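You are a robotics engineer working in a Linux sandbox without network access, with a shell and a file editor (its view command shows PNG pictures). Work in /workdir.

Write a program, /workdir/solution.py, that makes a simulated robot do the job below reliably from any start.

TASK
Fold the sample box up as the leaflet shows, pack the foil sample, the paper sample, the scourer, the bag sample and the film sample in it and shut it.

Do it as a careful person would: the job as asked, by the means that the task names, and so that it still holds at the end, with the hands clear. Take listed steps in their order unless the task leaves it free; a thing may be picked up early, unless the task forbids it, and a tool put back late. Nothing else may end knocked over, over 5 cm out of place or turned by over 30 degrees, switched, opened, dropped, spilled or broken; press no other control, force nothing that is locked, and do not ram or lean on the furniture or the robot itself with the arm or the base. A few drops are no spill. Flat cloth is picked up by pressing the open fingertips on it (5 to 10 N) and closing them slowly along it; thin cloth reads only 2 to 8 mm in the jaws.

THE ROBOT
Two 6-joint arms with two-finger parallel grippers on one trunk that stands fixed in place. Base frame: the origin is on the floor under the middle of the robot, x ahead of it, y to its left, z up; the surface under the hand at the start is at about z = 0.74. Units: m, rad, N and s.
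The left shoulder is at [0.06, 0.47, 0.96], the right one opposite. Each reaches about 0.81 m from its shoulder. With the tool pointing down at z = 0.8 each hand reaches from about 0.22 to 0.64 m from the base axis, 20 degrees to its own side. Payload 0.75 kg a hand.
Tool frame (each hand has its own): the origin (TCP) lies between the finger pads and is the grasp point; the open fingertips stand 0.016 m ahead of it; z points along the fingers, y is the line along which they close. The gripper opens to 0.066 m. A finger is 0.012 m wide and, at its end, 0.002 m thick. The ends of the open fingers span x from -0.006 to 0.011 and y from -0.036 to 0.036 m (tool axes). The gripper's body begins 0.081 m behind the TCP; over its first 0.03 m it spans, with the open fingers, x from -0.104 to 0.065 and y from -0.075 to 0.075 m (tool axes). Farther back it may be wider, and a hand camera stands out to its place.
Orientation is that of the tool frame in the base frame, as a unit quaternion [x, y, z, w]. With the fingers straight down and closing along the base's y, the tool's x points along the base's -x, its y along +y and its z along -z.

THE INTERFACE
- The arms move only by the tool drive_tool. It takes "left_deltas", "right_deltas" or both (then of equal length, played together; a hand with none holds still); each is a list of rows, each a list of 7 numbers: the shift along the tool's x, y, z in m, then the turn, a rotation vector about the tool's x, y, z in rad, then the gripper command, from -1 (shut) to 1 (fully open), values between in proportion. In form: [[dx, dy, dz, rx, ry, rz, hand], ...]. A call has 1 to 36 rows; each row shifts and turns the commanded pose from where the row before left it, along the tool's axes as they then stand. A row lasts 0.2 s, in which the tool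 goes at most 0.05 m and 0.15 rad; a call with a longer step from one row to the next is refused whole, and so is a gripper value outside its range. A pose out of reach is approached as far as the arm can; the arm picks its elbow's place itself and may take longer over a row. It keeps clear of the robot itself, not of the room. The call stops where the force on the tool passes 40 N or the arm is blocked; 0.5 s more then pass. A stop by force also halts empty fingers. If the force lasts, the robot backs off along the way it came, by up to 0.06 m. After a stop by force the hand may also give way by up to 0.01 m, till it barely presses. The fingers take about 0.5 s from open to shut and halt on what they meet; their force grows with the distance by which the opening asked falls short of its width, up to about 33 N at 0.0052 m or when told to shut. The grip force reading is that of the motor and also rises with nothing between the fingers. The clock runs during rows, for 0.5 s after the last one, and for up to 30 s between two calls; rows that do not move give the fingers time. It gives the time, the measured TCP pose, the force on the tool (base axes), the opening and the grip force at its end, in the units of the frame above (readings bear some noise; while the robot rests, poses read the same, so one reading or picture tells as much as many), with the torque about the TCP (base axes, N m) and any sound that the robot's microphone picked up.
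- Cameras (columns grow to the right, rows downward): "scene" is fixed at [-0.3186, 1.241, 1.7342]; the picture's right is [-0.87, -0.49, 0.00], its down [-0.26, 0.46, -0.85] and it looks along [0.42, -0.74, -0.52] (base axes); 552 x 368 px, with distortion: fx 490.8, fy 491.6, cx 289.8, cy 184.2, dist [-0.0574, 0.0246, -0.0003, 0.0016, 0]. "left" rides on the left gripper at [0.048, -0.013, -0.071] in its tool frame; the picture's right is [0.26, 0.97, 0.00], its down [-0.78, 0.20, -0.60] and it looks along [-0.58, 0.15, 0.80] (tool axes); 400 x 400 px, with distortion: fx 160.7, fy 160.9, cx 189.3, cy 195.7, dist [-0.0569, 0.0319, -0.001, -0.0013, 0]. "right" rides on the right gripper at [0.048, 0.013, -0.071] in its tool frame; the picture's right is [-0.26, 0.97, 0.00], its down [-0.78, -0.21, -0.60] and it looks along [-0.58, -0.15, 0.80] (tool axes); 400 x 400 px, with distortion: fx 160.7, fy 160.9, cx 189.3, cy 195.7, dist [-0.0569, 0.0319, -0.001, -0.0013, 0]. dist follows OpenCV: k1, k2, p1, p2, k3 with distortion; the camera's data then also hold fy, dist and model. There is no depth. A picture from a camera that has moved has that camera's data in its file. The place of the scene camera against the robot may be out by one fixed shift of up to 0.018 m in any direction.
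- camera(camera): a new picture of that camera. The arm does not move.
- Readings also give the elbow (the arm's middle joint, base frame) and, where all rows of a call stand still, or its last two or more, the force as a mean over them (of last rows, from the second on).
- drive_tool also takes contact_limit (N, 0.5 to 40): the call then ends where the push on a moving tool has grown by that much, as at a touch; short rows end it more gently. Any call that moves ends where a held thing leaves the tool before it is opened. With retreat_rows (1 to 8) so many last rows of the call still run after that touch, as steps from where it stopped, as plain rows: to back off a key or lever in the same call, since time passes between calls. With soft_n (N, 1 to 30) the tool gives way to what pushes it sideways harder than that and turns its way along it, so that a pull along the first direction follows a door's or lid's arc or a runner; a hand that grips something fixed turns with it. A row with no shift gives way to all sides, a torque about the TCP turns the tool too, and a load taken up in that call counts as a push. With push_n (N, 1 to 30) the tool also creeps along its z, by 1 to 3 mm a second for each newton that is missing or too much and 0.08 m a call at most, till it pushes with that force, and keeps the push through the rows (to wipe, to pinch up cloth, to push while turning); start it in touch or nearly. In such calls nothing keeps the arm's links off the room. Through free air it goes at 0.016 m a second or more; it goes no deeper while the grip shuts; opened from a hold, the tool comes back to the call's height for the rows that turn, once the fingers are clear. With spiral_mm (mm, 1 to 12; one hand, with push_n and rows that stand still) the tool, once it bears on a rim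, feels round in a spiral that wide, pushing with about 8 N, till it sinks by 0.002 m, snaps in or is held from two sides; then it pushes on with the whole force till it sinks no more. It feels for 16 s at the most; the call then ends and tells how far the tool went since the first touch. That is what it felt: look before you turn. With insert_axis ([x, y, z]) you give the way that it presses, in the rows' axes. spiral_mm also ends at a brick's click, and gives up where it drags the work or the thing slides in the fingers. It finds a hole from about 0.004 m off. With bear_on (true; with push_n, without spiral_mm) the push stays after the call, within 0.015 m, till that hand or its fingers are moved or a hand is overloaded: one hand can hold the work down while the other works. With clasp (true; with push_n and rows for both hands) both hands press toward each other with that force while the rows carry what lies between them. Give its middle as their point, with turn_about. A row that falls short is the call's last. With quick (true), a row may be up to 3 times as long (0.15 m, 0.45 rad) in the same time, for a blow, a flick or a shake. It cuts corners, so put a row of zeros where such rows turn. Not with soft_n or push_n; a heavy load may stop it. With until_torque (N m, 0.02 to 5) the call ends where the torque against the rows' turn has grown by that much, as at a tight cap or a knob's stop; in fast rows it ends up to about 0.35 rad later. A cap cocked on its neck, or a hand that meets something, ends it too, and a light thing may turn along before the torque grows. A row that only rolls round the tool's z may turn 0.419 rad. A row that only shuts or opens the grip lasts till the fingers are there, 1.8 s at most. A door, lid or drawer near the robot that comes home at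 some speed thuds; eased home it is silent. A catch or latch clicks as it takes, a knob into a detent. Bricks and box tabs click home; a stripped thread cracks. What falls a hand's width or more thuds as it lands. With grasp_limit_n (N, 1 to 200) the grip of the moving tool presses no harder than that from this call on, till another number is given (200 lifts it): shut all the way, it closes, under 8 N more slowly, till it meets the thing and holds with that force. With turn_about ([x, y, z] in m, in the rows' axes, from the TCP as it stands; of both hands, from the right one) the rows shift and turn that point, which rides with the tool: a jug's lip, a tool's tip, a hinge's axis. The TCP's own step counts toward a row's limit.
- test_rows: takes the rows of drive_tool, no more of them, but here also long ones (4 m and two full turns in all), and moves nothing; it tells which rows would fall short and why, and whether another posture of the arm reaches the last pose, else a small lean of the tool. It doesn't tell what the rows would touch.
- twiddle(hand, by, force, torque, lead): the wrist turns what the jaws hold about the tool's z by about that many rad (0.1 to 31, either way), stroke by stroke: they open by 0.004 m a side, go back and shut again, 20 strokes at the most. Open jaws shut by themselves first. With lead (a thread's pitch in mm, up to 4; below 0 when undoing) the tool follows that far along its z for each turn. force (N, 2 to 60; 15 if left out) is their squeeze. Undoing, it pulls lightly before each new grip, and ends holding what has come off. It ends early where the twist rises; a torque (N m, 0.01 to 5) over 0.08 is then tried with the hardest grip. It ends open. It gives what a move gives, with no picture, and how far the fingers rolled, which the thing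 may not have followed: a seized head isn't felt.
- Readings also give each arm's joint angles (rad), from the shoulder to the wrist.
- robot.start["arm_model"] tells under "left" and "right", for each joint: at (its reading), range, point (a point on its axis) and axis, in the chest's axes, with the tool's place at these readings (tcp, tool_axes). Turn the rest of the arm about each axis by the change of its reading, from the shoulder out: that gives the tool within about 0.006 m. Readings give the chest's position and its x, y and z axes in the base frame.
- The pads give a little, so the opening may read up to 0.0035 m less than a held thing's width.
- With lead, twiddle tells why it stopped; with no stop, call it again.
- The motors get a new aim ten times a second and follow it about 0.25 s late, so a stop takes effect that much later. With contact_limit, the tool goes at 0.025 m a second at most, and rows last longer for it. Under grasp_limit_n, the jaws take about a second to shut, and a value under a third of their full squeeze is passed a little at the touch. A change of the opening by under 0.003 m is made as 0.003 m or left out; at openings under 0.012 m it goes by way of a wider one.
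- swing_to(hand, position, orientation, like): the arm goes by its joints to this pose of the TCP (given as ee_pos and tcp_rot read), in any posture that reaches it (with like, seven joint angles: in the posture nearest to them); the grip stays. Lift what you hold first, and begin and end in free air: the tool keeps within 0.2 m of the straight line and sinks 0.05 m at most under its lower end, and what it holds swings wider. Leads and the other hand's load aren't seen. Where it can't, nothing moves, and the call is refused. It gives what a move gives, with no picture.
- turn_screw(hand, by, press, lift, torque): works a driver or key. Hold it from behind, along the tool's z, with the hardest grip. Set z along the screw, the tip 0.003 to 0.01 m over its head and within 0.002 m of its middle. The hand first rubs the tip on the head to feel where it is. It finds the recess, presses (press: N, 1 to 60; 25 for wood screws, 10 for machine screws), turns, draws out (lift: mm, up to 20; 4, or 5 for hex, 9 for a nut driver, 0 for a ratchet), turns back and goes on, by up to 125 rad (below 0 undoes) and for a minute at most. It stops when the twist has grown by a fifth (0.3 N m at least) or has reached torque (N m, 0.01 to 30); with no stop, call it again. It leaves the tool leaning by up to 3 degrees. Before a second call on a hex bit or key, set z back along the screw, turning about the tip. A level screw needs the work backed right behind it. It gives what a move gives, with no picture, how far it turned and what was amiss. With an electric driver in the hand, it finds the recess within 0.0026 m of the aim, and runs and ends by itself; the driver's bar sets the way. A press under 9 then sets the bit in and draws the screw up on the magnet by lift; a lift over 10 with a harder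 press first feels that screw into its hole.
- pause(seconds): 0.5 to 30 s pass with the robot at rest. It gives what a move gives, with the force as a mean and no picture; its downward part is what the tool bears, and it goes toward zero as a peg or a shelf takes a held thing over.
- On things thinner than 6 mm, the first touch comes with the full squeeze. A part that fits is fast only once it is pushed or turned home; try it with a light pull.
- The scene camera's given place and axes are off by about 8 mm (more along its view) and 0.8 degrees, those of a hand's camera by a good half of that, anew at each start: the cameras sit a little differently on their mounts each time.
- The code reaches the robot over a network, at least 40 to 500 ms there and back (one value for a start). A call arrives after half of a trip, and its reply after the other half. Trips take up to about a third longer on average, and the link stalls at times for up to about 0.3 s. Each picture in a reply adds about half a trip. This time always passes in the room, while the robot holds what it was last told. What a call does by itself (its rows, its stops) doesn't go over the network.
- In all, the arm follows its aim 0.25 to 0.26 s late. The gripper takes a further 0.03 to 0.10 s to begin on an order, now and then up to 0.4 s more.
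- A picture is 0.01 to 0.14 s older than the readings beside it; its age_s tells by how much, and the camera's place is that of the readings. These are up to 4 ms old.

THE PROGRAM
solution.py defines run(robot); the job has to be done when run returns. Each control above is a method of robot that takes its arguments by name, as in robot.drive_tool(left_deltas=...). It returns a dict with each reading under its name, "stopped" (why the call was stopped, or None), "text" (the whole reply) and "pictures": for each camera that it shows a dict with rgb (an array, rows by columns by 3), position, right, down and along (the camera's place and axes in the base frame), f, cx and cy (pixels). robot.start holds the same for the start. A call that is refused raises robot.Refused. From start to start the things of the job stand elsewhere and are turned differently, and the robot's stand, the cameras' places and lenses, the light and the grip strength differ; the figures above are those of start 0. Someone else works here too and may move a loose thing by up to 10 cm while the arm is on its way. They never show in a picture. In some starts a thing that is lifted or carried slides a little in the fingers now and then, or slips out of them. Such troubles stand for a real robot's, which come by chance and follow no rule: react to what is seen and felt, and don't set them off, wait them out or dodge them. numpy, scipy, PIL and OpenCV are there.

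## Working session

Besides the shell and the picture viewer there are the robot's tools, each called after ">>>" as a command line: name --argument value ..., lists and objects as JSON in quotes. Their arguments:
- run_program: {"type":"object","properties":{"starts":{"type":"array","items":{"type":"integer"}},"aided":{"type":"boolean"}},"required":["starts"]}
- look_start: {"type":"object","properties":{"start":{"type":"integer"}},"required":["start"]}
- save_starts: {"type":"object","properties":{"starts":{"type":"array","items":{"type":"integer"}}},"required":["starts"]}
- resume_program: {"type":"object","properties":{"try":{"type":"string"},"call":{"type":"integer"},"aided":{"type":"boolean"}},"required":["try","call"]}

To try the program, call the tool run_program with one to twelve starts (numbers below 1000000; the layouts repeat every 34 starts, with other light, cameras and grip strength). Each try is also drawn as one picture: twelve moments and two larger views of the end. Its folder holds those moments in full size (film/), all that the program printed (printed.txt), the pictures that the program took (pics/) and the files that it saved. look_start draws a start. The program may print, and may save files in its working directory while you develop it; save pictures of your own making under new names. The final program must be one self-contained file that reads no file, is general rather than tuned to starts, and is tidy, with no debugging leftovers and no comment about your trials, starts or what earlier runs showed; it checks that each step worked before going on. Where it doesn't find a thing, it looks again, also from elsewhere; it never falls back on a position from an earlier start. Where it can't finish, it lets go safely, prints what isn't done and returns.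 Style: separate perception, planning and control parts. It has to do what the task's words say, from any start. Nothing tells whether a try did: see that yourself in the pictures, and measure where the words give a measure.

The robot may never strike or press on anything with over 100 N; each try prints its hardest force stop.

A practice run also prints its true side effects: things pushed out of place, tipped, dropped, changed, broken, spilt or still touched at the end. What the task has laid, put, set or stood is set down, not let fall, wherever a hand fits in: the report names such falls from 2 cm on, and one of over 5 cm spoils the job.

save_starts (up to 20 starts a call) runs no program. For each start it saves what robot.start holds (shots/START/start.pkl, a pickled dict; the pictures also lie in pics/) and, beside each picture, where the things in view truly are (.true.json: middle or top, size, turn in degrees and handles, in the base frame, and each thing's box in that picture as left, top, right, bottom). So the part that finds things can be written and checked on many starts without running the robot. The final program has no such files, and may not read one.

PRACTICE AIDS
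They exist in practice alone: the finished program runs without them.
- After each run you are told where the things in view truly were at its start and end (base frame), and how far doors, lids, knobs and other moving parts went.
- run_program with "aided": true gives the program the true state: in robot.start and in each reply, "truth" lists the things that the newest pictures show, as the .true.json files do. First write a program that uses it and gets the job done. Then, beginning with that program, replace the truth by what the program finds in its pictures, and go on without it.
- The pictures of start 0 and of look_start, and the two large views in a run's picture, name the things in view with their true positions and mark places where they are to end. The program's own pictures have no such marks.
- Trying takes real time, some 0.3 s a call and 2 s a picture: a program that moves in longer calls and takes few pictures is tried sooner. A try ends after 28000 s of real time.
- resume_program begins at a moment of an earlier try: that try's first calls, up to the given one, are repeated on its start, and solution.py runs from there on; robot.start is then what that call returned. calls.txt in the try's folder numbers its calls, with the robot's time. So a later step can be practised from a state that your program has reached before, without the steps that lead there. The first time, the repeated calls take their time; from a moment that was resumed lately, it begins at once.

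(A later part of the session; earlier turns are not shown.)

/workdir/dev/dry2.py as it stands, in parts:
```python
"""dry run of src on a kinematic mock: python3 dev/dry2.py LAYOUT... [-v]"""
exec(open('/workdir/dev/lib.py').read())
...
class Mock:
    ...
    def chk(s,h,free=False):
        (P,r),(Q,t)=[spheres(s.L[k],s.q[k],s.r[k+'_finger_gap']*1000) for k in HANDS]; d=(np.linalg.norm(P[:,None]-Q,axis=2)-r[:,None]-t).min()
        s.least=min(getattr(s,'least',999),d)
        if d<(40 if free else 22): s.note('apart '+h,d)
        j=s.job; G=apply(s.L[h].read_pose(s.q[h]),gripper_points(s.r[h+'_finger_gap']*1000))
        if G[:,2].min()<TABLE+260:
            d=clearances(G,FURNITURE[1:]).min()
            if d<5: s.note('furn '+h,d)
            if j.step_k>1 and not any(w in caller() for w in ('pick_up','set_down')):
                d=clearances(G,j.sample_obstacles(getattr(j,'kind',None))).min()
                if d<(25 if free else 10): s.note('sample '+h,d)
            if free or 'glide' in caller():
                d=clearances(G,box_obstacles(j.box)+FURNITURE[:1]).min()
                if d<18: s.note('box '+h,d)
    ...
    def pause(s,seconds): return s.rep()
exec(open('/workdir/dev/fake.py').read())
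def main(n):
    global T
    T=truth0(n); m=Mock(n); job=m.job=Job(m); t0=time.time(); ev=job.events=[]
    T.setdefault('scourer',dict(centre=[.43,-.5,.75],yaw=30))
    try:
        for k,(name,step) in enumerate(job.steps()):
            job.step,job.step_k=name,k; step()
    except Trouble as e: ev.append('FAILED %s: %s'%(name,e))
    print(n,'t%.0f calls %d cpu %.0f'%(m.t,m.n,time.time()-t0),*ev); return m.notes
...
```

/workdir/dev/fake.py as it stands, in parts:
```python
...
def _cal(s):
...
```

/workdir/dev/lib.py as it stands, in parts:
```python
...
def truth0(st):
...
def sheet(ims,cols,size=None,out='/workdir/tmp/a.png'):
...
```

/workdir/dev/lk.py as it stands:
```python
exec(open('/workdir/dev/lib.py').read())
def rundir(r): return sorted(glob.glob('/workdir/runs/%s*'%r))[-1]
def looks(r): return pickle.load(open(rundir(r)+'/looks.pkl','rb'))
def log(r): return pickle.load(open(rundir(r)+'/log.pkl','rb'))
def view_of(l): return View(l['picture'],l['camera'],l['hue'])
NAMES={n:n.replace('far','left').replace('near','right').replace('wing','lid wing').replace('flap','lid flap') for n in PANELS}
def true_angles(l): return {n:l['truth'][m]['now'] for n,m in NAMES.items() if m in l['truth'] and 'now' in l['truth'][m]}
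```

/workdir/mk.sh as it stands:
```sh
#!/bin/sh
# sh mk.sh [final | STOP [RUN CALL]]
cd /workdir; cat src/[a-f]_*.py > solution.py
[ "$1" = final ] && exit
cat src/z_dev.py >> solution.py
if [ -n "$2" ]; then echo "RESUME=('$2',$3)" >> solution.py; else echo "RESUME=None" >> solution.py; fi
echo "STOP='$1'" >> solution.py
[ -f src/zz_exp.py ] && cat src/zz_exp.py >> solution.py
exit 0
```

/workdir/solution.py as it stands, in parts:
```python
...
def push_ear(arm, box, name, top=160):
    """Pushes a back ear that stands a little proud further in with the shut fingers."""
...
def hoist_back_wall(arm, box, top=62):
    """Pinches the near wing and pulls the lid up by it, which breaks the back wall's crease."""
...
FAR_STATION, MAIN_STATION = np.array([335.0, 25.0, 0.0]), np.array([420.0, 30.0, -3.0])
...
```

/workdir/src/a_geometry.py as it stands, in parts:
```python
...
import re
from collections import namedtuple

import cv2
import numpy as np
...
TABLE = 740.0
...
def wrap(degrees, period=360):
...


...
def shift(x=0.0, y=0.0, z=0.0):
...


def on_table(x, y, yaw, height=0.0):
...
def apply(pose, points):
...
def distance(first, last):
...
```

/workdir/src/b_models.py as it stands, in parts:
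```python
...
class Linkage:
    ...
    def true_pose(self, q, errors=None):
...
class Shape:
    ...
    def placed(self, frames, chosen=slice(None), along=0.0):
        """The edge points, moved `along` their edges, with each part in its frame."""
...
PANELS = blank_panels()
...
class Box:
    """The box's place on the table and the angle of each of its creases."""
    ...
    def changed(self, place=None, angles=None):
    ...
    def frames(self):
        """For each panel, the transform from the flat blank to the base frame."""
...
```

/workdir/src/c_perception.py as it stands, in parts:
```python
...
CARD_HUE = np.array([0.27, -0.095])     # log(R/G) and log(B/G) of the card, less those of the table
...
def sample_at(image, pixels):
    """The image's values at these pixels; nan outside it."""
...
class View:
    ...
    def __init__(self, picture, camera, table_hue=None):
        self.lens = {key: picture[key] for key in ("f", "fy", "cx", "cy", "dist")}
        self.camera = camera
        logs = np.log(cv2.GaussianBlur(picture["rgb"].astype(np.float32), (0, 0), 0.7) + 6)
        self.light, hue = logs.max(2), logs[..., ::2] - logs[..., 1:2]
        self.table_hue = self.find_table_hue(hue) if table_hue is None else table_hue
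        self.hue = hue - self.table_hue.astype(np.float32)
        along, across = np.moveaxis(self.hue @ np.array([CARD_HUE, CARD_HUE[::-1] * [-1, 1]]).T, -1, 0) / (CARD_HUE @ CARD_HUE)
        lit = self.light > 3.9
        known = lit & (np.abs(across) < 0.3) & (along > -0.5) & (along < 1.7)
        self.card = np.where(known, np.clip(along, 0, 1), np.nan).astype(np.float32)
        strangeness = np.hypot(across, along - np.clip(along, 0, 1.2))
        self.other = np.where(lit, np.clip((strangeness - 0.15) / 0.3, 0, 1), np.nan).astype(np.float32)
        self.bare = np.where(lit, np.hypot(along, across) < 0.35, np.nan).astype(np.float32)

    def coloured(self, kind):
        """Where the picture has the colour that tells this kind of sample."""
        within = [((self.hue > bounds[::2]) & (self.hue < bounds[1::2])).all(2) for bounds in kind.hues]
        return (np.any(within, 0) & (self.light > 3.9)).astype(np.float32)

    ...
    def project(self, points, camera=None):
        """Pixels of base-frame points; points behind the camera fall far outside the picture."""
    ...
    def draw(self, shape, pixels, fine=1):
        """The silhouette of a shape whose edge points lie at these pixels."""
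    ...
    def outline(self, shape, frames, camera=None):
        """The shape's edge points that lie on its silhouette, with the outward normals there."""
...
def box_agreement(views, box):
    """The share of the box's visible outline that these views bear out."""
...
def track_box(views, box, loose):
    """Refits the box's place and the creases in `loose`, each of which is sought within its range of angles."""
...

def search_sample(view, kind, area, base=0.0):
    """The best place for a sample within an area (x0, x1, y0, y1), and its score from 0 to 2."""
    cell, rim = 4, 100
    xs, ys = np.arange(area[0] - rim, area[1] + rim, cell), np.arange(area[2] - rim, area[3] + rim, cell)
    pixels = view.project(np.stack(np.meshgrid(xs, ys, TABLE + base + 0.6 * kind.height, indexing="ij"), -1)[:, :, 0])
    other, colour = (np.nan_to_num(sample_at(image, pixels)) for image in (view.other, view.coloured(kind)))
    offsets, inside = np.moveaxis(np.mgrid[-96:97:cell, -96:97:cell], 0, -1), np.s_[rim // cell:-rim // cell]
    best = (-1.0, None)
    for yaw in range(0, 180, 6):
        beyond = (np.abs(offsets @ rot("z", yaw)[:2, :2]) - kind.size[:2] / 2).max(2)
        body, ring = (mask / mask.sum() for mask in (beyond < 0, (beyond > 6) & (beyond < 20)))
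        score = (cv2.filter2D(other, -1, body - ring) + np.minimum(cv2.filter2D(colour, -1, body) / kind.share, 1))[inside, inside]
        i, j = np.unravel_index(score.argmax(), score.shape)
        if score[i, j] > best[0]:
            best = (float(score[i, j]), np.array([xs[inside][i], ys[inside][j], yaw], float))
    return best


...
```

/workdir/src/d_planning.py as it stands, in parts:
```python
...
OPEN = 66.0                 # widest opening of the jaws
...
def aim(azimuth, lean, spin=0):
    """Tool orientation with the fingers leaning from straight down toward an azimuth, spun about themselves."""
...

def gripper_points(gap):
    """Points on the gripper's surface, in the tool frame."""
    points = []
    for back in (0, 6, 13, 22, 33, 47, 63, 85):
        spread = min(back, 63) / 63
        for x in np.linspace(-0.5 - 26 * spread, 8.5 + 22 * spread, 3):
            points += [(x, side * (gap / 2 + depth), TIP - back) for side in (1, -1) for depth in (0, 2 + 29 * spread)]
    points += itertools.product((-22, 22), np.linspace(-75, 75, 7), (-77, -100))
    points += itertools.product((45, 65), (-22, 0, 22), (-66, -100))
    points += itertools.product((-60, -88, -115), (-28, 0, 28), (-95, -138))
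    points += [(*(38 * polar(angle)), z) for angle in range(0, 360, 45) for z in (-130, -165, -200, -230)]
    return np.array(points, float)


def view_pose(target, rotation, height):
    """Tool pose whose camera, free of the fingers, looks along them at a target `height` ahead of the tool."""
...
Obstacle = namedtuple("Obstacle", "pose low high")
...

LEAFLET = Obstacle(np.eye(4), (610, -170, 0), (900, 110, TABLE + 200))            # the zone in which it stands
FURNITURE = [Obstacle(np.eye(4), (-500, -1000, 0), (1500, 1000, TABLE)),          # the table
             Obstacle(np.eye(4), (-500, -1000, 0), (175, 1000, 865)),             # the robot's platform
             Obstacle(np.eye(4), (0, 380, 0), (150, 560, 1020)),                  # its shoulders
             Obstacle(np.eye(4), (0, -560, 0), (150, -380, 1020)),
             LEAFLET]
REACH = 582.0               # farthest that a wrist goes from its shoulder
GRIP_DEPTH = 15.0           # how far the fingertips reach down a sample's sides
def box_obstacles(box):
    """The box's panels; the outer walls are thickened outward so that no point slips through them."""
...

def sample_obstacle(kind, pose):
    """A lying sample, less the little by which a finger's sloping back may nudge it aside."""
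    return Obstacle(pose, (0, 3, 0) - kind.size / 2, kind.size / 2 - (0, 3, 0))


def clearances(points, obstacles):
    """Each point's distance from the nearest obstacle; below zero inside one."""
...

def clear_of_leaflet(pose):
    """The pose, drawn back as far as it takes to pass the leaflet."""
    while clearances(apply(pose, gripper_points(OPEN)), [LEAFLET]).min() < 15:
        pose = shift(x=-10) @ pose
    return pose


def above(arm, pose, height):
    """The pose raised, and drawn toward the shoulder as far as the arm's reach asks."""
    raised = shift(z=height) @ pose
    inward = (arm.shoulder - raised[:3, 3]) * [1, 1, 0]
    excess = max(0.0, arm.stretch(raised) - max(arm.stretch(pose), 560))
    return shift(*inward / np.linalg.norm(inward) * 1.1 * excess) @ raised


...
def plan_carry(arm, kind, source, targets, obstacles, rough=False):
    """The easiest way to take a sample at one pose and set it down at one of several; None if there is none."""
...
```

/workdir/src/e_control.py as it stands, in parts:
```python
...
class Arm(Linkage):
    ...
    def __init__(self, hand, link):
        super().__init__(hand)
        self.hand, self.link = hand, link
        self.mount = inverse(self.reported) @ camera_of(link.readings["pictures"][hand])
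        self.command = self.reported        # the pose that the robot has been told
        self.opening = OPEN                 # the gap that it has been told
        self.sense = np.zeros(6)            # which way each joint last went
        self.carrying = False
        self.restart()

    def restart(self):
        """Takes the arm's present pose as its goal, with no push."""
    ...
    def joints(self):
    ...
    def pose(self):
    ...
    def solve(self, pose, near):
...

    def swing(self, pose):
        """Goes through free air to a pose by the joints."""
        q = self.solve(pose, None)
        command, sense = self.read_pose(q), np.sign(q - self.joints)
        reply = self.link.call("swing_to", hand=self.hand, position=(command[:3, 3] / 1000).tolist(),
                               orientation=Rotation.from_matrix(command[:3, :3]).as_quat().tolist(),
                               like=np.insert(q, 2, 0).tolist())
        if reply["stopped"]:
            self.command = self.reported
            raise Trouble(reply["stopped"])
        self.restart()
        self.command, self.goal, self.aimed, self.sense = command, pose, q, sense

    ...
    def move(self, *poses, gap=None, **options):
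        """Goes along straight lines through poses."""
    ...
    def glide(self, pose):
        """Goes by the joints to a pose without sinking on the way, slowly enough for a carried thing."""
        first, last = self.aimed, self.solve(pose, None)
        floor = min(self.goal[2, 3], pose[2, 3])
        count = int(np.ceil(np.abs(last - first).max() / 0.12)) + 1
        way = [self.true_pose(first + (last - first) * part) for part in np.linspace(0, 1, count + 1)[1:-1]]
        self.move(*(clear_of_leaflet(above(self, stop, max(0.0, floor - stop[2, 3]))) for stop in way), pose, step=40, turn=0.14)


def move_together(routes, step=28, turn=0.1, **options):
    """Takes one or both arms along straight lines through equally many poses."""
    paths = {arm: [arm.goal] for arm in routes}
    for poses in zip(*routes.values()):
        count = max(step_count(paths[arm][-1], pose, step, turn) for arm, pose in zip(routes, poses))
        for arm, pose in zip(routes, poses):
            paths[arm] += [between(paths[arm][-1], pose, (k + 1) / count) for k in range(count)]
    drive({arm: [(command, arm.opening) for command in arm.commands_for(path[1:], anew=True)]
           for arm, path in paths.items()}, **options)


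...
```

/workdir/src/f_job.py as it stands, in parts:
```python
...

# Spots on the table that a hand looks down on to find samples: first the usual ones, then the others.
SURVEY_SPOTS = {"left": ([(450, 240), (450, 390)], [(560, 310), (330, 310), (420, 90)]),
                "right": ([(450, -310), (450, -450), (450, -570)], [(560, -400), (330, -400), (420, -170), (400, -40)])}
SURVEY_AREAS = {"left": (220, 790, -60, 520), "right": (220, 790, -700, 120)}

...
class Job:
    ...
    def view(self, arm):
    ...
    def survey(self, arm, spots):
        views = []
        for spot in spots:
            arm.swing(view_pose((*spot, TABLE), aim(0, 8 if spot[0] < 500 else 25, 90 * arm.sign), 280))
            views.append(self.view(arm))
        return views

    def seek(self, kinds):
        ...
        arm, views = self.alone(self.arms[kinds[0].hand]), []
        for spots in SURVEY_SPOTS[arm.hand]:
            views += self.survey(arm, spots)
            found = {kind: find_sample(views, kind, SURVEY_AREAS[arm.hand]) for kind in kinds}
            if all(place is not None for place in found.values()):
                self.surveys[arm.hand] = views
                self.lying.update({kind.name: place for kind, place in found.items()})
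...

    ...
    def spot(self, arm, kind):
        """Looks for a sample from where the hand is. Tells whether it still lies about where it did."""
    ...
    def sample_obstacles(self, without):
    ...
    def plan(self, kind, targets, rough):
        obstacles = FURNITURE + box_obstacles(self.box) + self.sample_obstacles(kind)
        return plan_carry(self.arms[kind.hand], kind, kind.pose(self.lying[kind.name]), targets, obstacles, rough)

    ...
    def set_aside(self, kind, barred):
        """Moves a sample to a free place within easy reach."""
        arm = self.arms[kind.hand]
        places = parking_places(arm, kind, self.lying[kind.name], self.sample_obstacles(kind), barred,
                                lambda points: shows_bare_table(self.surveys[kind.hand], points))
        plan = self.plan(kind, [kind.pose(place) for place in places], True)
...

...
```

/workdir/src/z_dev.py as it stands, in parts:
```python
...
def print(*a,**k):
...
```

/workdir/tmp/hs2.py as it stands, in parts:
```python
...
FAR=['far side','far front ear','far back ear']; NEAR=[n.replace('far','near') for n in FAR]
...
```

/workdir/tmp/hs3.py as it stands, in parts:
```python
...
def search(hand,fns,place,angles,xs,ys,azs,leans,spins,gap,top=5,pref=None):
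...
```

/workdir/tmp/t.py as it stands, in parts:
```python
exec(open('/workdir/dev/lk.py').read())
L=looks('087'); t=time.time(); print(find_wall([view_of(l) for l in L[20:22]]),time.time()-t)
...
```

```bash
cd /workdir; python3 - <<'EOF'
p='src/d_planning.py'; s=open(p).read()
a=s.index("LEAFLET = Obstacle"); b=s.index("REACH = 582.0")
s=s[:a]+'''FURNITURE = [Obstacle(np.eye(4), (-500, -1000, 0), (1500, 1000, TABLE)),          # the table
             Obstacle(np.eye(4), (-500, -1000, 0), (175, 1000, 865)),             # the robot's platform
             Obstacle(np.eye(4), (0, 380, 0), (150, 560, 1020)),                  # its shoulders
             Obstacle(np.eye(4), (0, -560, 0), (150, -380, 1020))]
LEAFLET = Obstacle(np.eye(4), (610, -170, 0), (900, 110, TABLE + 200))            # the zone behind the work area
'''+s[b:]
a=s.index("def clear_of_leaflet"); b=s.index("def above(")
s=s[:a]+'''def kept_clear(arm, pose):
    """The pose, drawn toward the middle of the arm's work area as far as it takes to pass its barriers."""
    points, inward = gripper_points(OPEN), np.array([380, 0.6 * arm.shoulder[1], pose[2, 3]]) - pose[:3, 3]
    for part in np.linspace(0, 1, 25):
        drawn = shift(*part * inward) @ pose
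        if clearances(apply(drawn, points), arm.barriers).min() > 12:
            break
    return drawn


'''+s[b:]
s=s.replace('''def sample_obstacle(kind, pose):''','''def wall_obstacle(line):
    return Obstacle(on_table(*line), (-1000, -500, 0), (1000, 5, 2000))


def sample_obstacle(kind, pose):''')
s=s.replace('def gripper_points(gap):','@lru_cache(maxsize=None)\ndef gripper_points(gap):')
open(p,'w').write(s)
p='src/a_geometry.py'; s=open(p).read()
s=s.replace("from collections import namedtuple\n","from collections import namedtuple\nfrom functools import lru_cache\n")
open(p,'w').write(s)
p='src/e_control.py'; s=open(p).read()
s=s.replace('''        self.carrying = False
        self.restart()''','''        self.carrying = False
        self.barriers = [LEAFLET]           # what it has to keep off on its way
        self.restart()''')
s=s.replace('''    def swing(self, pose):
        """Goes through free air to a pose by the joints."""
        q = self.solve(pose, None)
''','''    def way_to(self, pose):
        """The poses that the tool passes when the joints go evenly to a pose."""
        first, last = self.aimed, self.solve(pose, None)
        count = int(np.ceil(np.abs(last - first).max() / 0.12)) + 1
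        return [self.true_pose(first + (last - first) * part) for part in np.linspace(0, 1, count + 1)[1:-1]]

    def swing(self, pose):
        """Goes through free air to a pose by the joints."""
        if any(distance(stop, kept_clear(self, stop)) > 0 for stop in self.way_to(pose)):
            self.glide(pose)
            return
        q = self.solve(pose, None)
''')
a=s.index("        first, last = self.aimed, self.solve(pose, None)\n        floor"); b=s.index("def move_together")
s=s[:a]+'''        floor = min(self.goal[2, 3], pose[2, 3])
        way = [kept_clear(self, above(self, stop, max(0.0, floor - stop[2, 3]))) for stop in self.way_to(pose)]
        self.move(*way, pose, step=40, turn=0.14)


'''+s[b:]
open(p,'w').write(s)
p='src/f_job.py'; s=open(p).read()
a=s.index("# Spots on the table that"); b=s.index("SURVEY_AREAS")
s=s[:a]+'''# Views for finding samples (x, y, azimuth, lean): first the usual ones, then those for when one is missing.
SURVEYS = {"left": ([(450, 240, 90, 5), (450, 400, 90, 15)], [(580, 310, 45, 25), (330, 310, 90, 10), (420, 90, -45, 15)]),
           "right": ([(450, -310, -90, 5), (450, -450, -90, 15), (450, -590, -90, 35)],
                     [(580, -420, -60, 25), (330, -420, -90, 15), (420, -170, 45, 10), (400, -40, 45, 20)])}
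'''+s[b:]
s=s.replace('''        for spot in spots:
            arm.swing(view_pose((*spot, TABLE), aim(0, 8 if spot[0] < 500 else 25, 90 * arm.sign), 280))''','''        for x, y, *orientation in spots:
            arm.swing(view_pose((x, y, TABLE), aim(*orientation), 270))''')
s=s.replace("SURVEY_SPOTS[","SURVEYS[")
s=s.replace('''            views += self.survey(arm, spots)
''','''            views += self.survey(arm, spots)
            if arm is self.right:
                arm.barriers = [LEAFLET, wall_obstacle(find_wall(views))]
''')
s=s.replace('''        obstacles = FURNITURE + box_obstacles(self.box) + self.sample_obstacles(kind)
        return plan_carry(self.arms[kind.hand], kind,''','''        arm = self.arms[kind.hand]
        obstacles = FURNITURE + arm.barriers + box_obstacles(self.box) + self.sample_obstacles(kind)
        return plan_carry(arm, kind,''')
open(p,'w').write(s)
p='dev/dry2.py'; s=open(p).read()
s=s.replace("        if G[:,2].min()<TABLE+260:\n            d=clearances(G,FURNITURE[1:]).min()","        if 1:\n            d=clearances(G,FURNITURE[1:]+[LEAFLET,wall_obstacle(find_wall(0))]).min()")
s=s.replace("gripper_points(s.r[h+'_finger_gap']*1000)","gripper_points(round(s.r[h+'_finger_gap']*1000))").replace("    T=truth0(n); m=Mock(n)","    T=truth0(n); T['n']=n; m=Mock(n)")
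open(p,'w').write(s)
open('dev/fake.py','a').write('''
WALLS={1:-594,16:-636,30:-624,20:-588,3:-660,8:-690,25:-670,27:-670,28:-660,7:-660,6:-660,12:-660,21:-600,13:-600,11:-600,18:-600,24:-600,31:-600,2:-600}
find_wall=lambda views:(450,WALLS.get(T.get('n'),-640),0)
''')
EOF
(python3 dev/dry2.py $(seq 0 16) > tmp/o1 2>&1 &) ; python3 dev/dry2.py $(seq 17 33) > tmp/o2 2>&1; sleep 15; cat tmp/o1 tmp/o2 | cut -c1-200 | sed 's/ba>1.6 fi>1.3//; s/fo>4.4//; s/pa>1.6//'
```

```text
0 t835 calls 538 cpu 6 fo~0.0   sc>2.4 ba>1.6 fi>1.2
1 t893 calls 583 cpu 8 fi~0.0 ba~0.8 fo~0.3  pa>2.1 sc>2.4 ba>1.6 fi>1.2
2 t887 calls 582 cpu 9 fi~0.3 ba~0.3  pa~7.9  sc>2.6 ba>2.4 fi>1.2
3 t865 calls 559 cpu 7 pa~3.4 fo~0.1   sc>2.4 ba>1.6 fi>1.2
4 t865 calls 561 cpu 9 fi~0.0 ba~0.7  pa>3.8 sc>2.4 ba>1.6 fi>1.2
5 t871 calls 562 cpu 8 fi~0.0 ba~0.8  pa>1.7 sc>2.4 ba>2.2 fi>1.2
6 t872 calls 561 cpu 8 ba~0.0 fo~0.0   sc>2.5 ba>1.6 fi>1.5
7 t874 calls 562 cpu 7 ba~0.0 pa~0.0   sc>4.7 ba>1.6 fi>1.2
8 t818 calls 518 cpu 5   sc>3.7 
9 t945 calls 606 cpu 8 fi~0.0 ba~0.8 fo~0.0  pa~13.1  sc>2.4 ba>2.2 fi>1.2
10 t868 calls 561 cpu 7 ba~0.7 pa~0.0   sc>2.4 ba>1.6 fi>1.2
11 t861 calls 561 cpu 7 fi~0.0 ba~0.0   sc>2.4 ba>1.6 fi>1.2
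12 t845 calls 541 cpu 7 fi~0.0   sc>3.7 ba>1.6 fi>1.2
13 t898 calls 582 cpu 8 fi~0.0 ba~0.3 pa~0.0   sc>3.1 ba>2.4 fi>1.2
14 t868 calls 561 cpu 6 ba~0.8 fo~8.1   sc>2.4 ba>1.6 fi>1.2
15 t875 calls 560 cpu 7 pa~0.0 fo~0.0   sc>2.4 ba>1.6 fi>1.2
16 t867 calls 561 cpu 6 fi~0.0  pa~5.2  sc>2.7 ba>1.6 fi>1.2
fold up the far side | swing<box_views<look<fold_side | apart left 29 [0, 1, 2, 3] 17
fold in the far ears | swing<box_views<look<fold_ears | apart left 36 [0, 1, 2, 3] 17
crease the lid's wings and | swing<box_views<look<fold | apart right 37 [0, 1, 2, 3] 17
17 t869 calls 562 cpu 8 fi~0.0 ba~0.8   sc>2.4 ba>2.2 fi>1.2
18 t900 calls 582 cpu 8 fi~0.3 ba~0.8 pa~0.0   sc>2.4 ba>1.6 fi>1.2
19 t866 calls 562 cpu 8 fi~0.0 ba~0.8   sc>2.4 ba>3.0 fi>1.2
20 t870 calls 561 cpu 8 ba~0.8 pa~0.0   sc>2.8 ba>1.6 fi>1.2
21 t91 calls 55 cpu 12 fi~0.0 FAILED clear a space to work in: there is no way to take the bag sample @<lambda><until
22 t842 calls 540 cpu 7 fo~0.0  pa>2.1 sc>2.4 
23 t812 calls 517 cpu 6  pa>2.0 sc>3.3 ba>1.6 fi>1.2
24 t903 calls 583 cpu 8 fi~0.0 ba~0.2 pa~0.0   sc>4.4 ba>1.6 fi>1.2
25 t876 calls 561 cpu 6 pa~2.0 fo~0.0   sc>2.4 ba>1.6 fi>1.2
26 t899 calls 582 cpu 7 ba~0.0 fo~0.0  pa~7.1  sc>2.4 ba>1.6 fi>1.2
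27 t834 calls 538 cpu 6 fo~0.0  pa>4.4 sc>2.4 ba>1.6 fi>1.2
28 t870 calls 561 cpu 8 ba~0.5 pa~6.2   sc>2.4 ba>1.6 fi>1.2
29 t833 calls 540 cpu 7 ba~0.0  pa>1.7 sc>2.4 ba>1.6 fi>1.6
30 t860 calls 561 cpu 6 fi~0.0 ba~0.8   sc>2.4 ba>1.6 fi>1.2
31 t815 calls 519 cpu 5   sc>5.0 ba>1.6 fi>2.9
32 t891 calls 583 cpu 9 fi~0.0 ba~0.8 fo~0.8   sc>2.4 ba>2.2 fi>1.2
33 t862 calls 561 cpu 7 ba~0.8 pa~0.0   sc>2.4 ba>1.6 fi>1.2
fold up the far side | swing<box_views<look<fold_side | apart left 29 [17, 18, 19, 20] 16
fold in the far ears | swing<box_views<look<fold_ears | apart left 36 [17, 18, 19, 20] 16
crease the lid's wings and | swing<box_views<look<fold | apart right 37 [17, 18, 19, 20] 16
pack the scourer | glide<carry<_c<pack | furn right 4 [20] 1
pack the scourer | set_down<carry<_c<pack | stretch right -586 [31] 1
```

```bash
cd /workdir; sh mk.sh ''
```

```text
(no output)
```

>>> run_program --starts '[8]' --aided true

```text
start 8: the program ran to its end; ended at 385 s after 238 calls; force stops 0; side effects: trial box is still touched; picture: runs/088_start8/film.png
truly, at the start (base frame, m): sample box middle [0.435, 0.021, 0.741], turned -179.0 degrees; foil sample middle [0.352, 0.297, 0.751], turned -5.0 degrees; sample box inside top [0.435, 0.019, 0.743], turned -179.0 degrees; paper sample middle [0.37, 0.386, 0.751], turned -163.0 degrees; scourer middle [0.618, -0.522, 0.751], turned 153.0 degrees; bag sample middle [0.338, -0.469, 0.753], turned 20.0 degrees; film sample middle [0.549, -0.414, 0.753], turned 32.0 degrees; sample box lid flap middle [0.439, -0.315, 0.741], turned to 0.0 degrees (shut 90.0, open 0.0); sample box lid middle [0.437, -0.208, 0.741], turned to 0.0 degrees (shut 90.0, open 0.0); sample box left lid wing middle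 [0.563, -0.21, 0.741], turned to 0.0 degrees (shut 90.0, open 0.0); sample box right lid wing middle [0.311, -0.213, 0.741], turned to 0.0 degrees (shut 90.0, open 0.0); sample box right side middle [0.298, 0.019, 0.741], turned to 0.0 degrees (shut 90.0, open 0.0); sample box right front ear middle [0.297, 0.134, 0.741], turned to -0.0 degrees (shut 90.0, open 0.0); sample box back wall middle [0.436, -0.096, 0.741], turned to -0.0 degrees (shut 90.0, open 0.0); sample box front wall middle [0.433, 0.137, 0.741], turned to -0.0 degrees (shut 90.0, open 0.0); sample box right back ear middle [0.3, -0.096, 0.741], turned to 0.0 degrees (shut 90.0, open 0.0)
truly, at the end (base frame, m): sample box middle [0.414, 0.021, 0.741], turned 177.0 degrees; foil sample middle [0.352, 0.297, 0.751], turned -5.0 degrees; sample box inside top [0.414, 0.019, 0.743], turned 177.0 degrees; paper sample middle [0.37, 0.386, 0.751], turned -163.0 degrees; scourer middle [0.618, -0.522, 0.751], turned 153.0 degrees; bag sample middle [0.338, -0.469, 0.753], turned 20.0 degrees; film sample middle [0.549, -0.414, 0.753], turned 32.0 degrees; sample box left front ear middle [0.505, 0.107, 0.775], turned to 81.0 degrees (shut 90.0, open 0.0); sample box front wall middle [0.419, 0.137, 0.742], turned to 0.2 degrees (shut 90.0, open 0.0); sample box left side middle [0.529, 0.015, 0.768], turned to 76.0 degrees (shut 90.0, open 0.0); sample box wall top middle [0.421, 0.168, 0.742], turned to -0.0 degrees (shut 90.0, open 0.0); sample box right front ear middle [0.33, 0.114, 0.776], turned to 82.9 degrees (shut 90.0, open 0.0); sample box left back ear middle [0.497, -0.073, 0.775], turned to 82.9 degrees (shut 90.0, open 0.0); sample box inner wall middle [0.422, 0.198, 0.742], turned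 to -0.0 degrees (shut 90.0, open 0.0); sample box right side middle [0.297, 0.026, 0.768], turned to 73.9 degrees (shut 90.0, open 0.0); sample box back wall middle [0.408, -0.096, 0.741], turned to 0.0 degrees (shut 90.0, open 0.0)
truly, parts that move: sample box lid flap turns from 90 (shut) to 0 (open) degrees: 0 at the start, 0 to 0 on the way, 0 at the end; sample box lid turns from 90 (shut) to 0 (open) degrees: 0 at the start, -0.1 to 0 on the way, 0 at the end; sample box left lid wing turns from 90 (shut) to 0 (open) degrees: 0 at the start, 0 to 0.1 on the way, 0 at the end; sample box right lid wing turns from 90 (shut) to 0 (open) degrees: 0 at the start, 0 to 0.1 on the way, 0 at the end; sample box right side turns from 90 (shut) to 0 (open) degrees: 0 at the start, 0 to 160.7 on the way, 73.9 at the end; sample box right front ear turns from 90 (shut) to 0 (open) degrees: -0 at the start, -76 to 158.3 on the way, 82.9 at the end; sample box back wall turns from 90 (shut) to 0 (open) degrees: -0 at the start, -0 to 0.1 on the way, 0 at the end; sample box front wall turns from 90 (shut) to 0 (open) degrees: -0 at the start, -0 to 0.2 on the way, 0.2 at the end
```

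```bash
cd /workdir; cat $(ls -d runs/* | tail -1)/out.txt | cut -c1-200
```

```text
0 #0 t0 find the blank and calibrate the arms
  cal [436.8  28.7   1.6] [1.8 7.7 0.6] [ 0.2 -0.1  0.2 -3.5  1.6 -4.8] [ 2.1  0.3 -0.6 -4.1 -2.3 -3.3]
1 #42 t59 find the samples
   sc[11 12  1] ba[6 6 0] fi[9 9 1] fo[ -5   7 181] pa[ -3   7 185]
2 #53 t76 clear a space to work in
3 #53 t76 place the blank for its far side
  #57 t82 [436.7, 28.6, 1.6] e(2 8 0.6) a0.93 
  #69 t101 [345.6, 27.1, 0.6] e(2 7 0.6) a0.92 
4 #69 t101 fold up the far side
  #84 t126 [341.1, 27.3, 1.6] e(2 7 0.6) a0.99 fs=17/17
  #102 t153 [339.4, 30.7, 2.5] e(2 8 0.5) a0.84 fs=92/87 ffe=-28/-36 fbe=-40/-36
5 #102 t153 fold in the far ears
  #115 t178 [338.7, 30.5, 3.3] e(3 7 1.3) a0.89 
  #134 t212 [341.5, 31.8, 3.8] e(2 7 0.8) a0.83 
  #140 push_ear far back ear 
  #144 t227 [343.0, 31.7, 3.5] e(4 7 0.5) a0.81 ~fs=92/75
6 #144 t227 place the blank for its near side
  #151 t236 [341.3, 32.2, 3.8] e(2 8 0.8) a0.85 ~fs=92/75
  #163 t256 [411.3, 28.8, -0.8] e(2 8 1.2) a0.89 ~fs=92/75
7 #163 t256 fold up the near side
  #178 t278 [410.9, 29.5, -0.7] e(2 9 1.3) a0.90 ~fs=92/75 ns=15/17
  #195 t304 [415.7, 28.1, -1.6] e(3 9 1.4) a0.85 ~fs=92/76 ~fbe=90/83 ns=93/86 nfe=-32/-37 nbe=-23/-37
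8 #195 t304 fold in the near ears
  #208 t331 [414.9, 28.4, -1.6] e(2 8 1.4) a0.82 ~fs=92/76 ~fbe=90/83 ~ns=93/87 ~nbe=-23/-37
  #227 t368 [412.3, 28.2, -1.0] e(-2 8 2.0) a0.79 ~fs=92/76 ~fbe=90/83 ~ns=93/87
  #233 push_ear near back ear 
  #237 t383 [412.3, 28.2, -1.0] e(-2 7 2.0) a0.70 ~fs=92/76 ~fbe=90/83 ~ns=93/74
FAILED the box does not look as it should
end #238 t383 fw=0 wt=-0 iw=-0 bw=0 ld=0 f=0 fs=76 ffe=81 fbe=83 fw=0 ns=74 nfe=83 nbe=87 nw=0
```

```bash
cd /workdir; cat >> dev/lk.py <<'EOF'
def tbox(l,off=(2,7.7,.6)):
    b=l['truth']['sample box']; return Box(np.array([b['centre'][0]*1000,b['centre'][1]*1000,wrap(b['yaw']+180)])+off,true_angles(l))
def draw_all(l,box,k=2,crop=None,alledges=False):
    v=view_of(l); o=v.outline(box.shape,box.frames()); im=cv2.resize(l['picture']['rgb'],None,fx=k,fy=k,interpolation=cv2.INTER_CUBIC)
    inner,outer=(sample_at(v.card,o.pixels+j*o.normals) for j in (-3,3))
    if alledges:
        for p in v.project(box.shape.placed(box.frames())): cv2.circle(im,(int((p[0]+.5)*k),int((p[1]+.5)*k)),0,(0,0,255),-1)
    for p,i,u in zip(o.pixels,inner,outer): cv2.circle(im,(int((p[0]+.5)*k),int((p[1]+.5)*k)),1,(0,255,0) if i>.5 and u<.5 else (255,0,0) if i<.4 or u>.6 else (255,255,0),-1)
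    return im if crop is None else im[:crop*k]
EOF
python3 - <<'EOF'
exec(open('/workdir/dev/lk.py').read())
L=looks('088'); print([(i,l['n']) for i,l in enumerate(L) if 'group' in l])
S=[l for l in L if l['n'] in (100,102,225,227)]
sheet([draw_all(l,tbox(L[L.index(l) if 0 else [x['n'] for x in L].index(l['n']+2*(l['n'] in (100,225)))]),2,250) for l in S],2)
EOF
```

```text
[(25, 55), (26, 57), (27, 67), (28, 69), (29, 82), (30, 84), (31, 100), (32, 102), (33, 113), (34, 115), (35, 132), (36, 134), (37, 142), (38, 144), (39, 149), (40, 151), (41, 161), (42, 163), (43, 176), (44, 178), (45, 193), (46, 195), (47, 206), (48, 208), (49, 225), (50, 227), (51, 235), (52, 237)]
```

View /workdir/tmp/a.png

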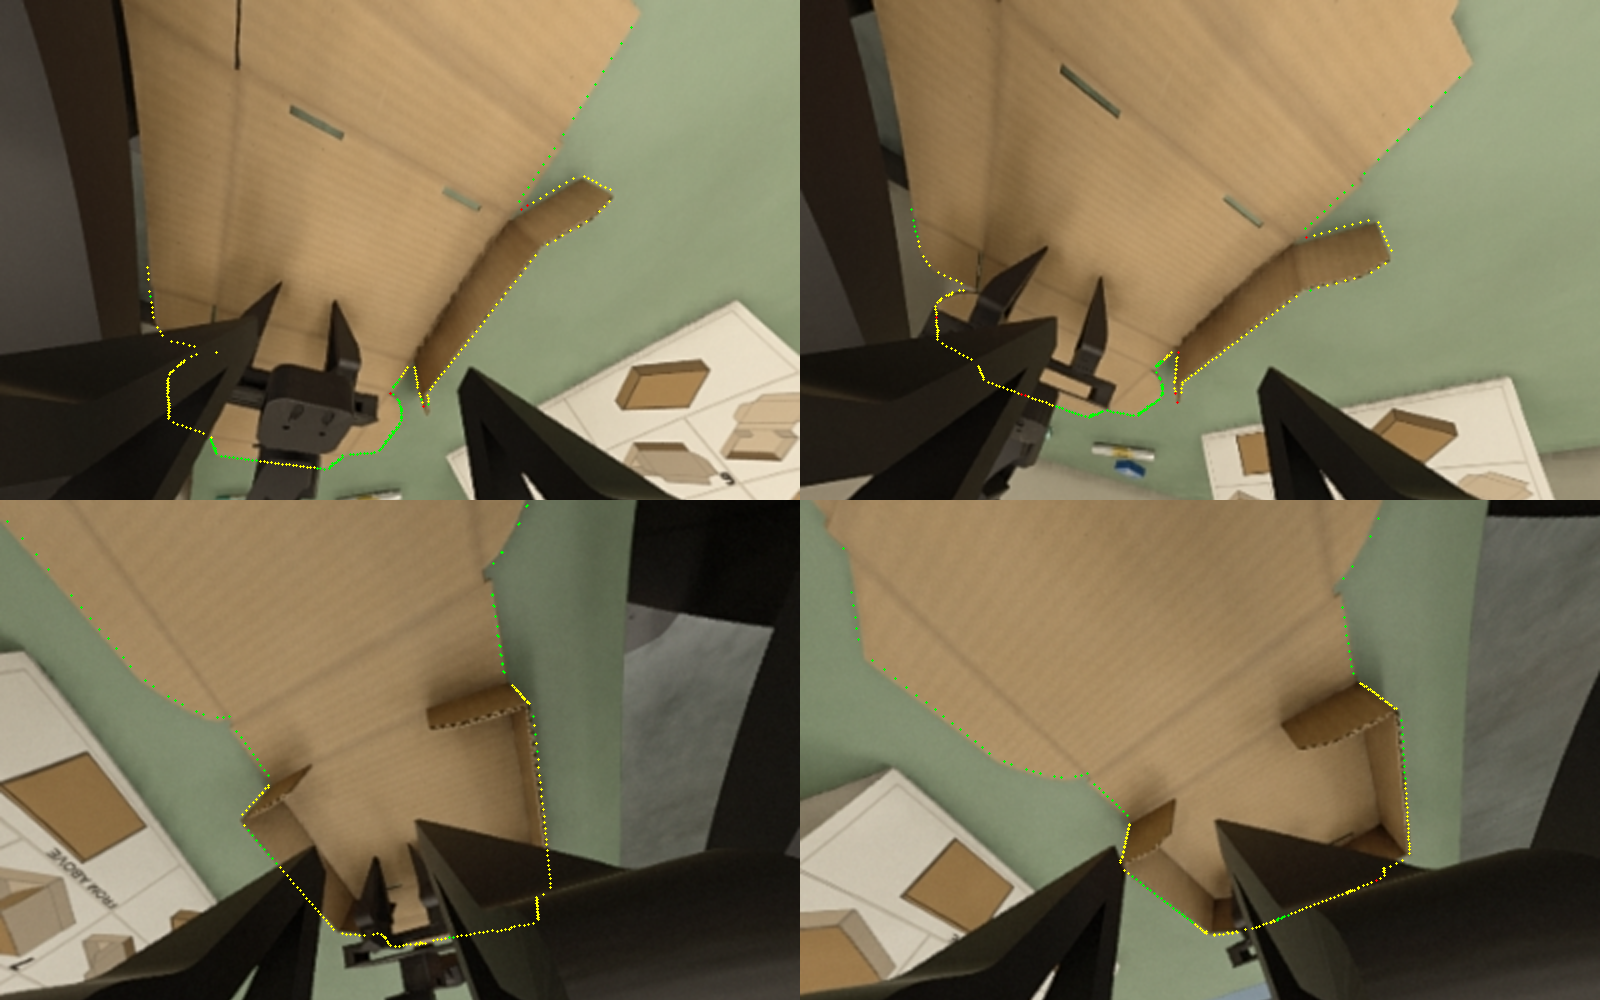

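```bash
cd /workdir; cat > tmp/t.py <<'EOF'
exec(open('/workdir/dev/lk.py').read())
L=looks('088'); im=np.full((500,500,3),255,np.uint8); im2=im.copy()
for i in list(range(31,53)):
    l=L[i]; box=tbox(L[i+(i%2)]); v=view_of(l); m=v.draw(box.shape,v.project(box.shape.placed(box.frames())))
    inn=cv2.erode(m,np.ones((5,5)))>0; out=(cv2.dilate(m,np.ones((25,25)))>0)&(cv2.dilate(m,np.ones((5,5)))==0)
    for sel,col in ((out,(0,160,0)),(inn,(255,0,0))):
        sel=sel&(v.light>3.7); h=v.hue[sel][::3]; li=v.light[sel][::3]
        im[np.clip(250-h[:,1]*300,0,499).astype(int),np.clip(150+h[:,0]*300,0,499).astype(int)]=col
        im2[np.clip(500-(li-3.5)*250,0,499).astype(int),np.clip(150+h[:,0]*300,0,499).astype(int)]=col
for I in (im,im2): I[:,150]=0; I[:,150+90]=128
im[250]=0; im[250+90]=128
sheet([im,im2],2)
EOF
python3 tmp/t.py
```

```text
(no output)
```

View /workdir/tmp/a.png

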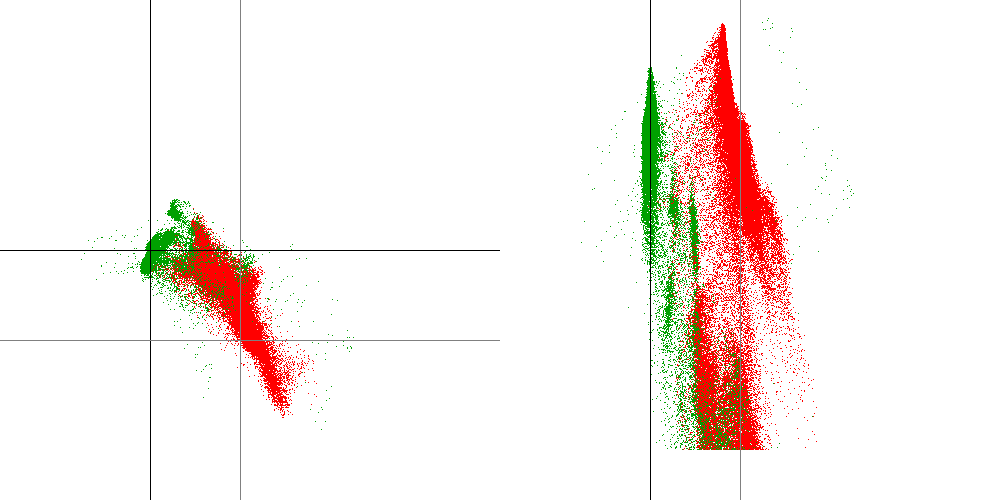

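```bash
cd /workdir; python3 - <<'EOF'
p='src/c_perception.py'; s=open(p).read()
a=s.index("        along, across = np.moveaxis"); b=s.index("    def coloured(")
s=s[:a]+'''        red, blue = self.hue[..., 0], self.hue[..., 1]
        along, across = np.moveaxis(self.hue @ np.array([CARD_HUE, CARD_HUE[::-1] * [-1, 1]]).T, -1, 0) / (CARD_HUE @ CARD_HUE)
        lit = self.light > 3.9
        # Card in the shade is a deeper brown than card in the light, whereas the robot's dark parts are grey.
        known = (lit & (across < 0.3) & (along > -0.5) & (blue > -0.13 - 1.2 * red) & (red < 0.38 - 0.3 * blue)
                 & ((red < 0.12) | (self.light - 2 * blue > 4.55)))
        self.card = np.where(known, np.clip(red / 0.26, 0, 1), np.nan).astype(np.float32)
        self.shade = np.where(known, self.light, np.nan).astype(np.float32)
        strangeness = np.hypot(across, along - np.clip(along, 0, 1.2))
        self.other = np.where(lit, np.clip((strangeness - 0.15) / 0.3, 0, 1), np.nan).astype(np.float32)
        self.bare = np.where(lit, np.hypot(along, across) < 0.35, np.nan).astype(np.float32)

'''+s[b:]
open(p,'w').write(s)
EOF
cat > dev/retrack.py <<'EOF'
exec(open('/workdir/dev/lk.py').read())
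def groups(L):
    G={}
    for l in L:
        if 'group' in l: G.setdefault(l['group'],[]).append(l)
    return list(G.values())
def ab(n): return ''.join(w[0] for w in n.split())+('d' if n=='lid' else '')
def offset(L):
    g=groups(L)[0]; return np.array(g[0]['box'][0])-tbox(g[-1],0).place
if __name__=='__main__':
  for r in sys.argv[1:]:
    L=looks(r); off=offset(L)
    for g in groups(L):
        V=[view_of(l) for l in g]; tb=tbox(g[-1],off); exp=g[0]['box'][1]; loose=g[0]['loose']
        b0=Box(g[0]['box'][0],{**tb.angles,**{n:exp[n] for n in loose}}); t=time.time(); b,d=track_box(V,b0,loose)
        print(g[-1]['n'],(b.place-tb.place).round(1),d[:3].round(1),'a%.2f/%.2f'%(box_agreement(V,b),box_agreement(V,tb)),*['%s=%.0f/%.0f'%(ab(n),b.angles[n],tb.angles[n]) for n in loose],'%.1fs'%(time.time()-t))
EOF
python3 dev/retrack.py 088; python3 - <<'EOF'
exec(open('/workdir/dev/lk.py').read())
L=looks('088'); ims=[]
for i in (31,32,49,50):
    v=view_of(L[i]); c=np.where(np.isnan(v.card)[...,None],[0,0,120],np.nan_to_num(v.card)[...,None]*[255,255,255]).astype(np.uint8); ims.append(c[:260])
sheet(ims,4)
EOF
```

```text
57 [-0.1 -0.1 -0. ] [0.3 0.4 0.1] a0.99/0.99 0.0s
69 [-0.2 -0.6 -0.1] [0.3 0.4 0.1] a0.95/0.96 0.0s
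84 [ 0.3 -0.5 -0.1] [0.4 0.4 0.1] a0.95/0.95 fs=17/17 0.1s
102 [ 1.7 -1.4 -0.2] [0.5 0.7 0.1] a0.96/0.95 fs=89/87 ffe=-35/-36 fbe=-36/-36 0.2s
115 [ 0.2 -1.2  0.7] [0.3 0.5 0.1] a0.95/0.94 0.0s
134 [-0.1 -1.8  0.3] [0.4 0.4 0.1] a0.95/0.95 0.0s
144 [ 1.4 -1.1  0. ] [0.7 0.5 0.2] a0.98/0.98 0.0s
151 [-0.  -0.3  0.1] [0.3 0.4 0.1] a0.98/0.98 0.0s
163 [ 0.2 -0.3  0.6] [0.3 0.4 0.1] a0.99/0.99 0.1s
178 [-0.3  0.3  0.7] [0.3 0.4 0.1] a0.99/0.99 ns=13/17 0.1s
195 [0.3 0.7 0.8] [0.3 0.4 0.1] a0.95/0.94 ns=87/86 nfe=-37/-37 nbe=-35/-37 0.2s
208 [ 0.1 -0.5  0.8] [0.2 0.2 0.1] a0.96/0.93 0.0s
227 [-0.1  0.2  0.7] [0.2 0.4 0.1] a0.99/0.99 0.0s
237 [-0.1 -1.3  0.7] [0.2 0.3 0.1] a0.99/0.99 0.0s
```

View /workdir/tmp/a.png

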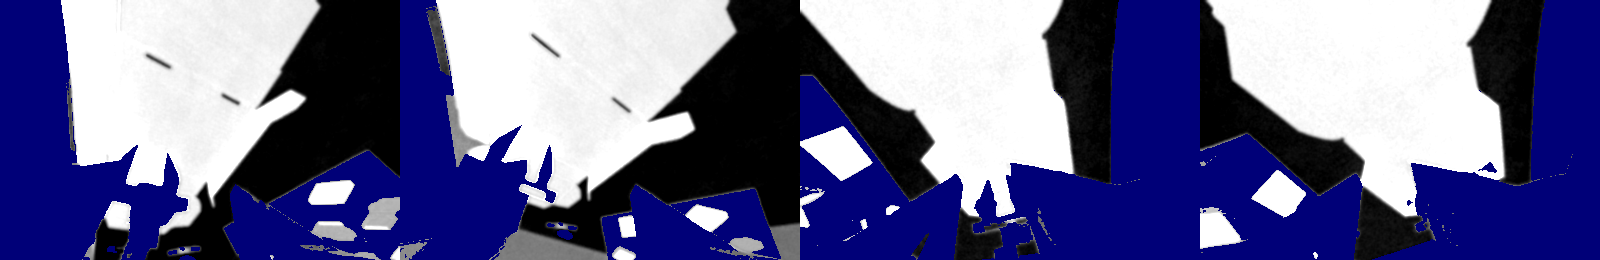

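```bash
cd /workdir; python3 - <<'EOF'
p='src/c_perception.py'; s=open(p).read()
s=s.replace('''def search_sample(view''','''def angle_by_contrast(views, box, name, low, high):
    """The angle of a panel that stands in front of other card, where its edges show as changes of brightness."""
    chosen = box.shape.pieces[list(PANELS).index(name)]

    def contrast(view, frames):
        pixels, ahead = (view.project(box.shape.placed(frames, chosen, along)) for along in (0.0, 1.0))
        lengths = np.linalg.norm(ahead - pixels, axis=1)
        normals = (ahead - pixels)[:, ::-1] * [1, -1] / (lengths[:, None] + 1e-9)
        change = sample_at(view.shade, pixels + 1.5 * normals) - sample_at(view.shade, pixels - 1.5 * normals)
        return np.nansum(np.sqrt(lengths) * np.minimum(np.abs(change), 0.3))

    return max(range(low, high + 1), key=lambda angle: sum(contrast(view, box.changed(angles={name: angle}).frames()) for view in views))


def search_sample(view''')
open(p,'w').write(s)
EOF
cat > tmp/t.py <<'EOF'
__name__='x'
exec(open('/workdir/dev/retrack.py').read())
L=looks('088'); off=offset(L)
for g in groups(L)[3:]:
    V=[view_of(l) for l in g]; tb=tbox(g[-1],off); b,_=track_box(V,tb,{}); t=time.time()
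    print(g[-1]['n'],g[0]['hand'],*['%s=%.0f/%.0f'%(ab(n),angle_by_contrast(V,b,n,-60,120),tb.angles[n]) for n in PANELS if 'ear' in n.split() and tb.angles[PANELS[n].parent]>50],'%.1f'%(time.time()-t))
EOF
python3 tmp/t.py
```

```text
102 left ffe=-34/-36 fbe=-2/-36 0.4
115 left ffe=82/82 fbe=-2/-36 0.3
134 right ffe=82/82 fbe=83/82 0.4
144 right ffe=-60/82 fbe=88/87 0.3
151 left ffe=82/82 fbe=85/87 0.3
163 left ffe=82/82 fbe=84/87 0.3
178 left ffe=82/82 fbe=84/87 0.3
195 left ffe=82/82 fbe=74/83 nfe=93/-37 nbe=95/-37 0.7
208 left ffe=81/82 fbe=75/83 nfe=83/83 nbe=-17/-37 0.7
227 right ffe=96/81 fbe=83/83 nfe=102/83 nbe=82/83 0.7
237 right ffe=-60/81 fbe=84/83 nfe=80/83 nbe=88/87 0.7
```

```bash
cd /workdir; cat > tmp/hs4.py <<'EOF'
exec(open('/workdir/tmp/hs3.py').read())
A={**S(*FAR),**S(*NEAR)}; A.update({'front wall':90,'wall top':90,'inner wall':90})
print('all'); search('right',[(lambda a,b:hoist_back_wall(a,b),{}),(lambda a,b:push_ear(a,b,'near back ear'),{}),(lambda a,b:push_ear(a,b,'far back ear'),{})],MAIN_STATION,A,range(-20,21,10),(-5,5,12,18,25),(-80,-90,-100),(22,26,30,34),(90,-90,0,180),2,pref=(0,-15))
EOF
python3 tmp/hs4.py; grep -n "ear_push\|hold(" runs/08[3-6]_start8/solution.py | grep -v "def \|state(" | cut -c1-200 | tail
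```

```text
all
   ((0, 18), -90, 30, 180) 17 5 484
   ((0, 5), -90, 34, 180) 12 7 485
   ((10, 18), -90, 30, 180) 15 5 492
   ((-10, 18), -90, 30, 180) 15 5 476
   ((-20, 18), -90, 30, 180) 16 5 468
runs/083_start8/solution.py:643:    unhold(s,'right',0.11); B=s.box()
runs/083_start8/solution.py:719:    raise_lid(s); unhold(s,'left',0.12); close(s)
runs/084_start8/solution.py:643:    unhold(s,'right',0.11); B=s.box()
runs/084_start8/solution.py:753:    ear_push(s,1,top=160); unhold(s,'left'); hold(s,'left',(20,5),-80,30,spin=90,F=20,gap=2); hoist_wing(s)
runs/084_start8/solution.py:754:    raise_lid(s); unhold(s,'left',0.12); close(s)
runs/085_start8/solution.py:643:    unhold(s,'right',0.11); B=s.box()
runs/085_start8/solution.py:769:    unhold(s,'left',0.12); s.cam('scene'); close(s,flip=1)
runs/086_start8/solution.py:643:    unhold(s,'right',0.11); B=s.box()
```

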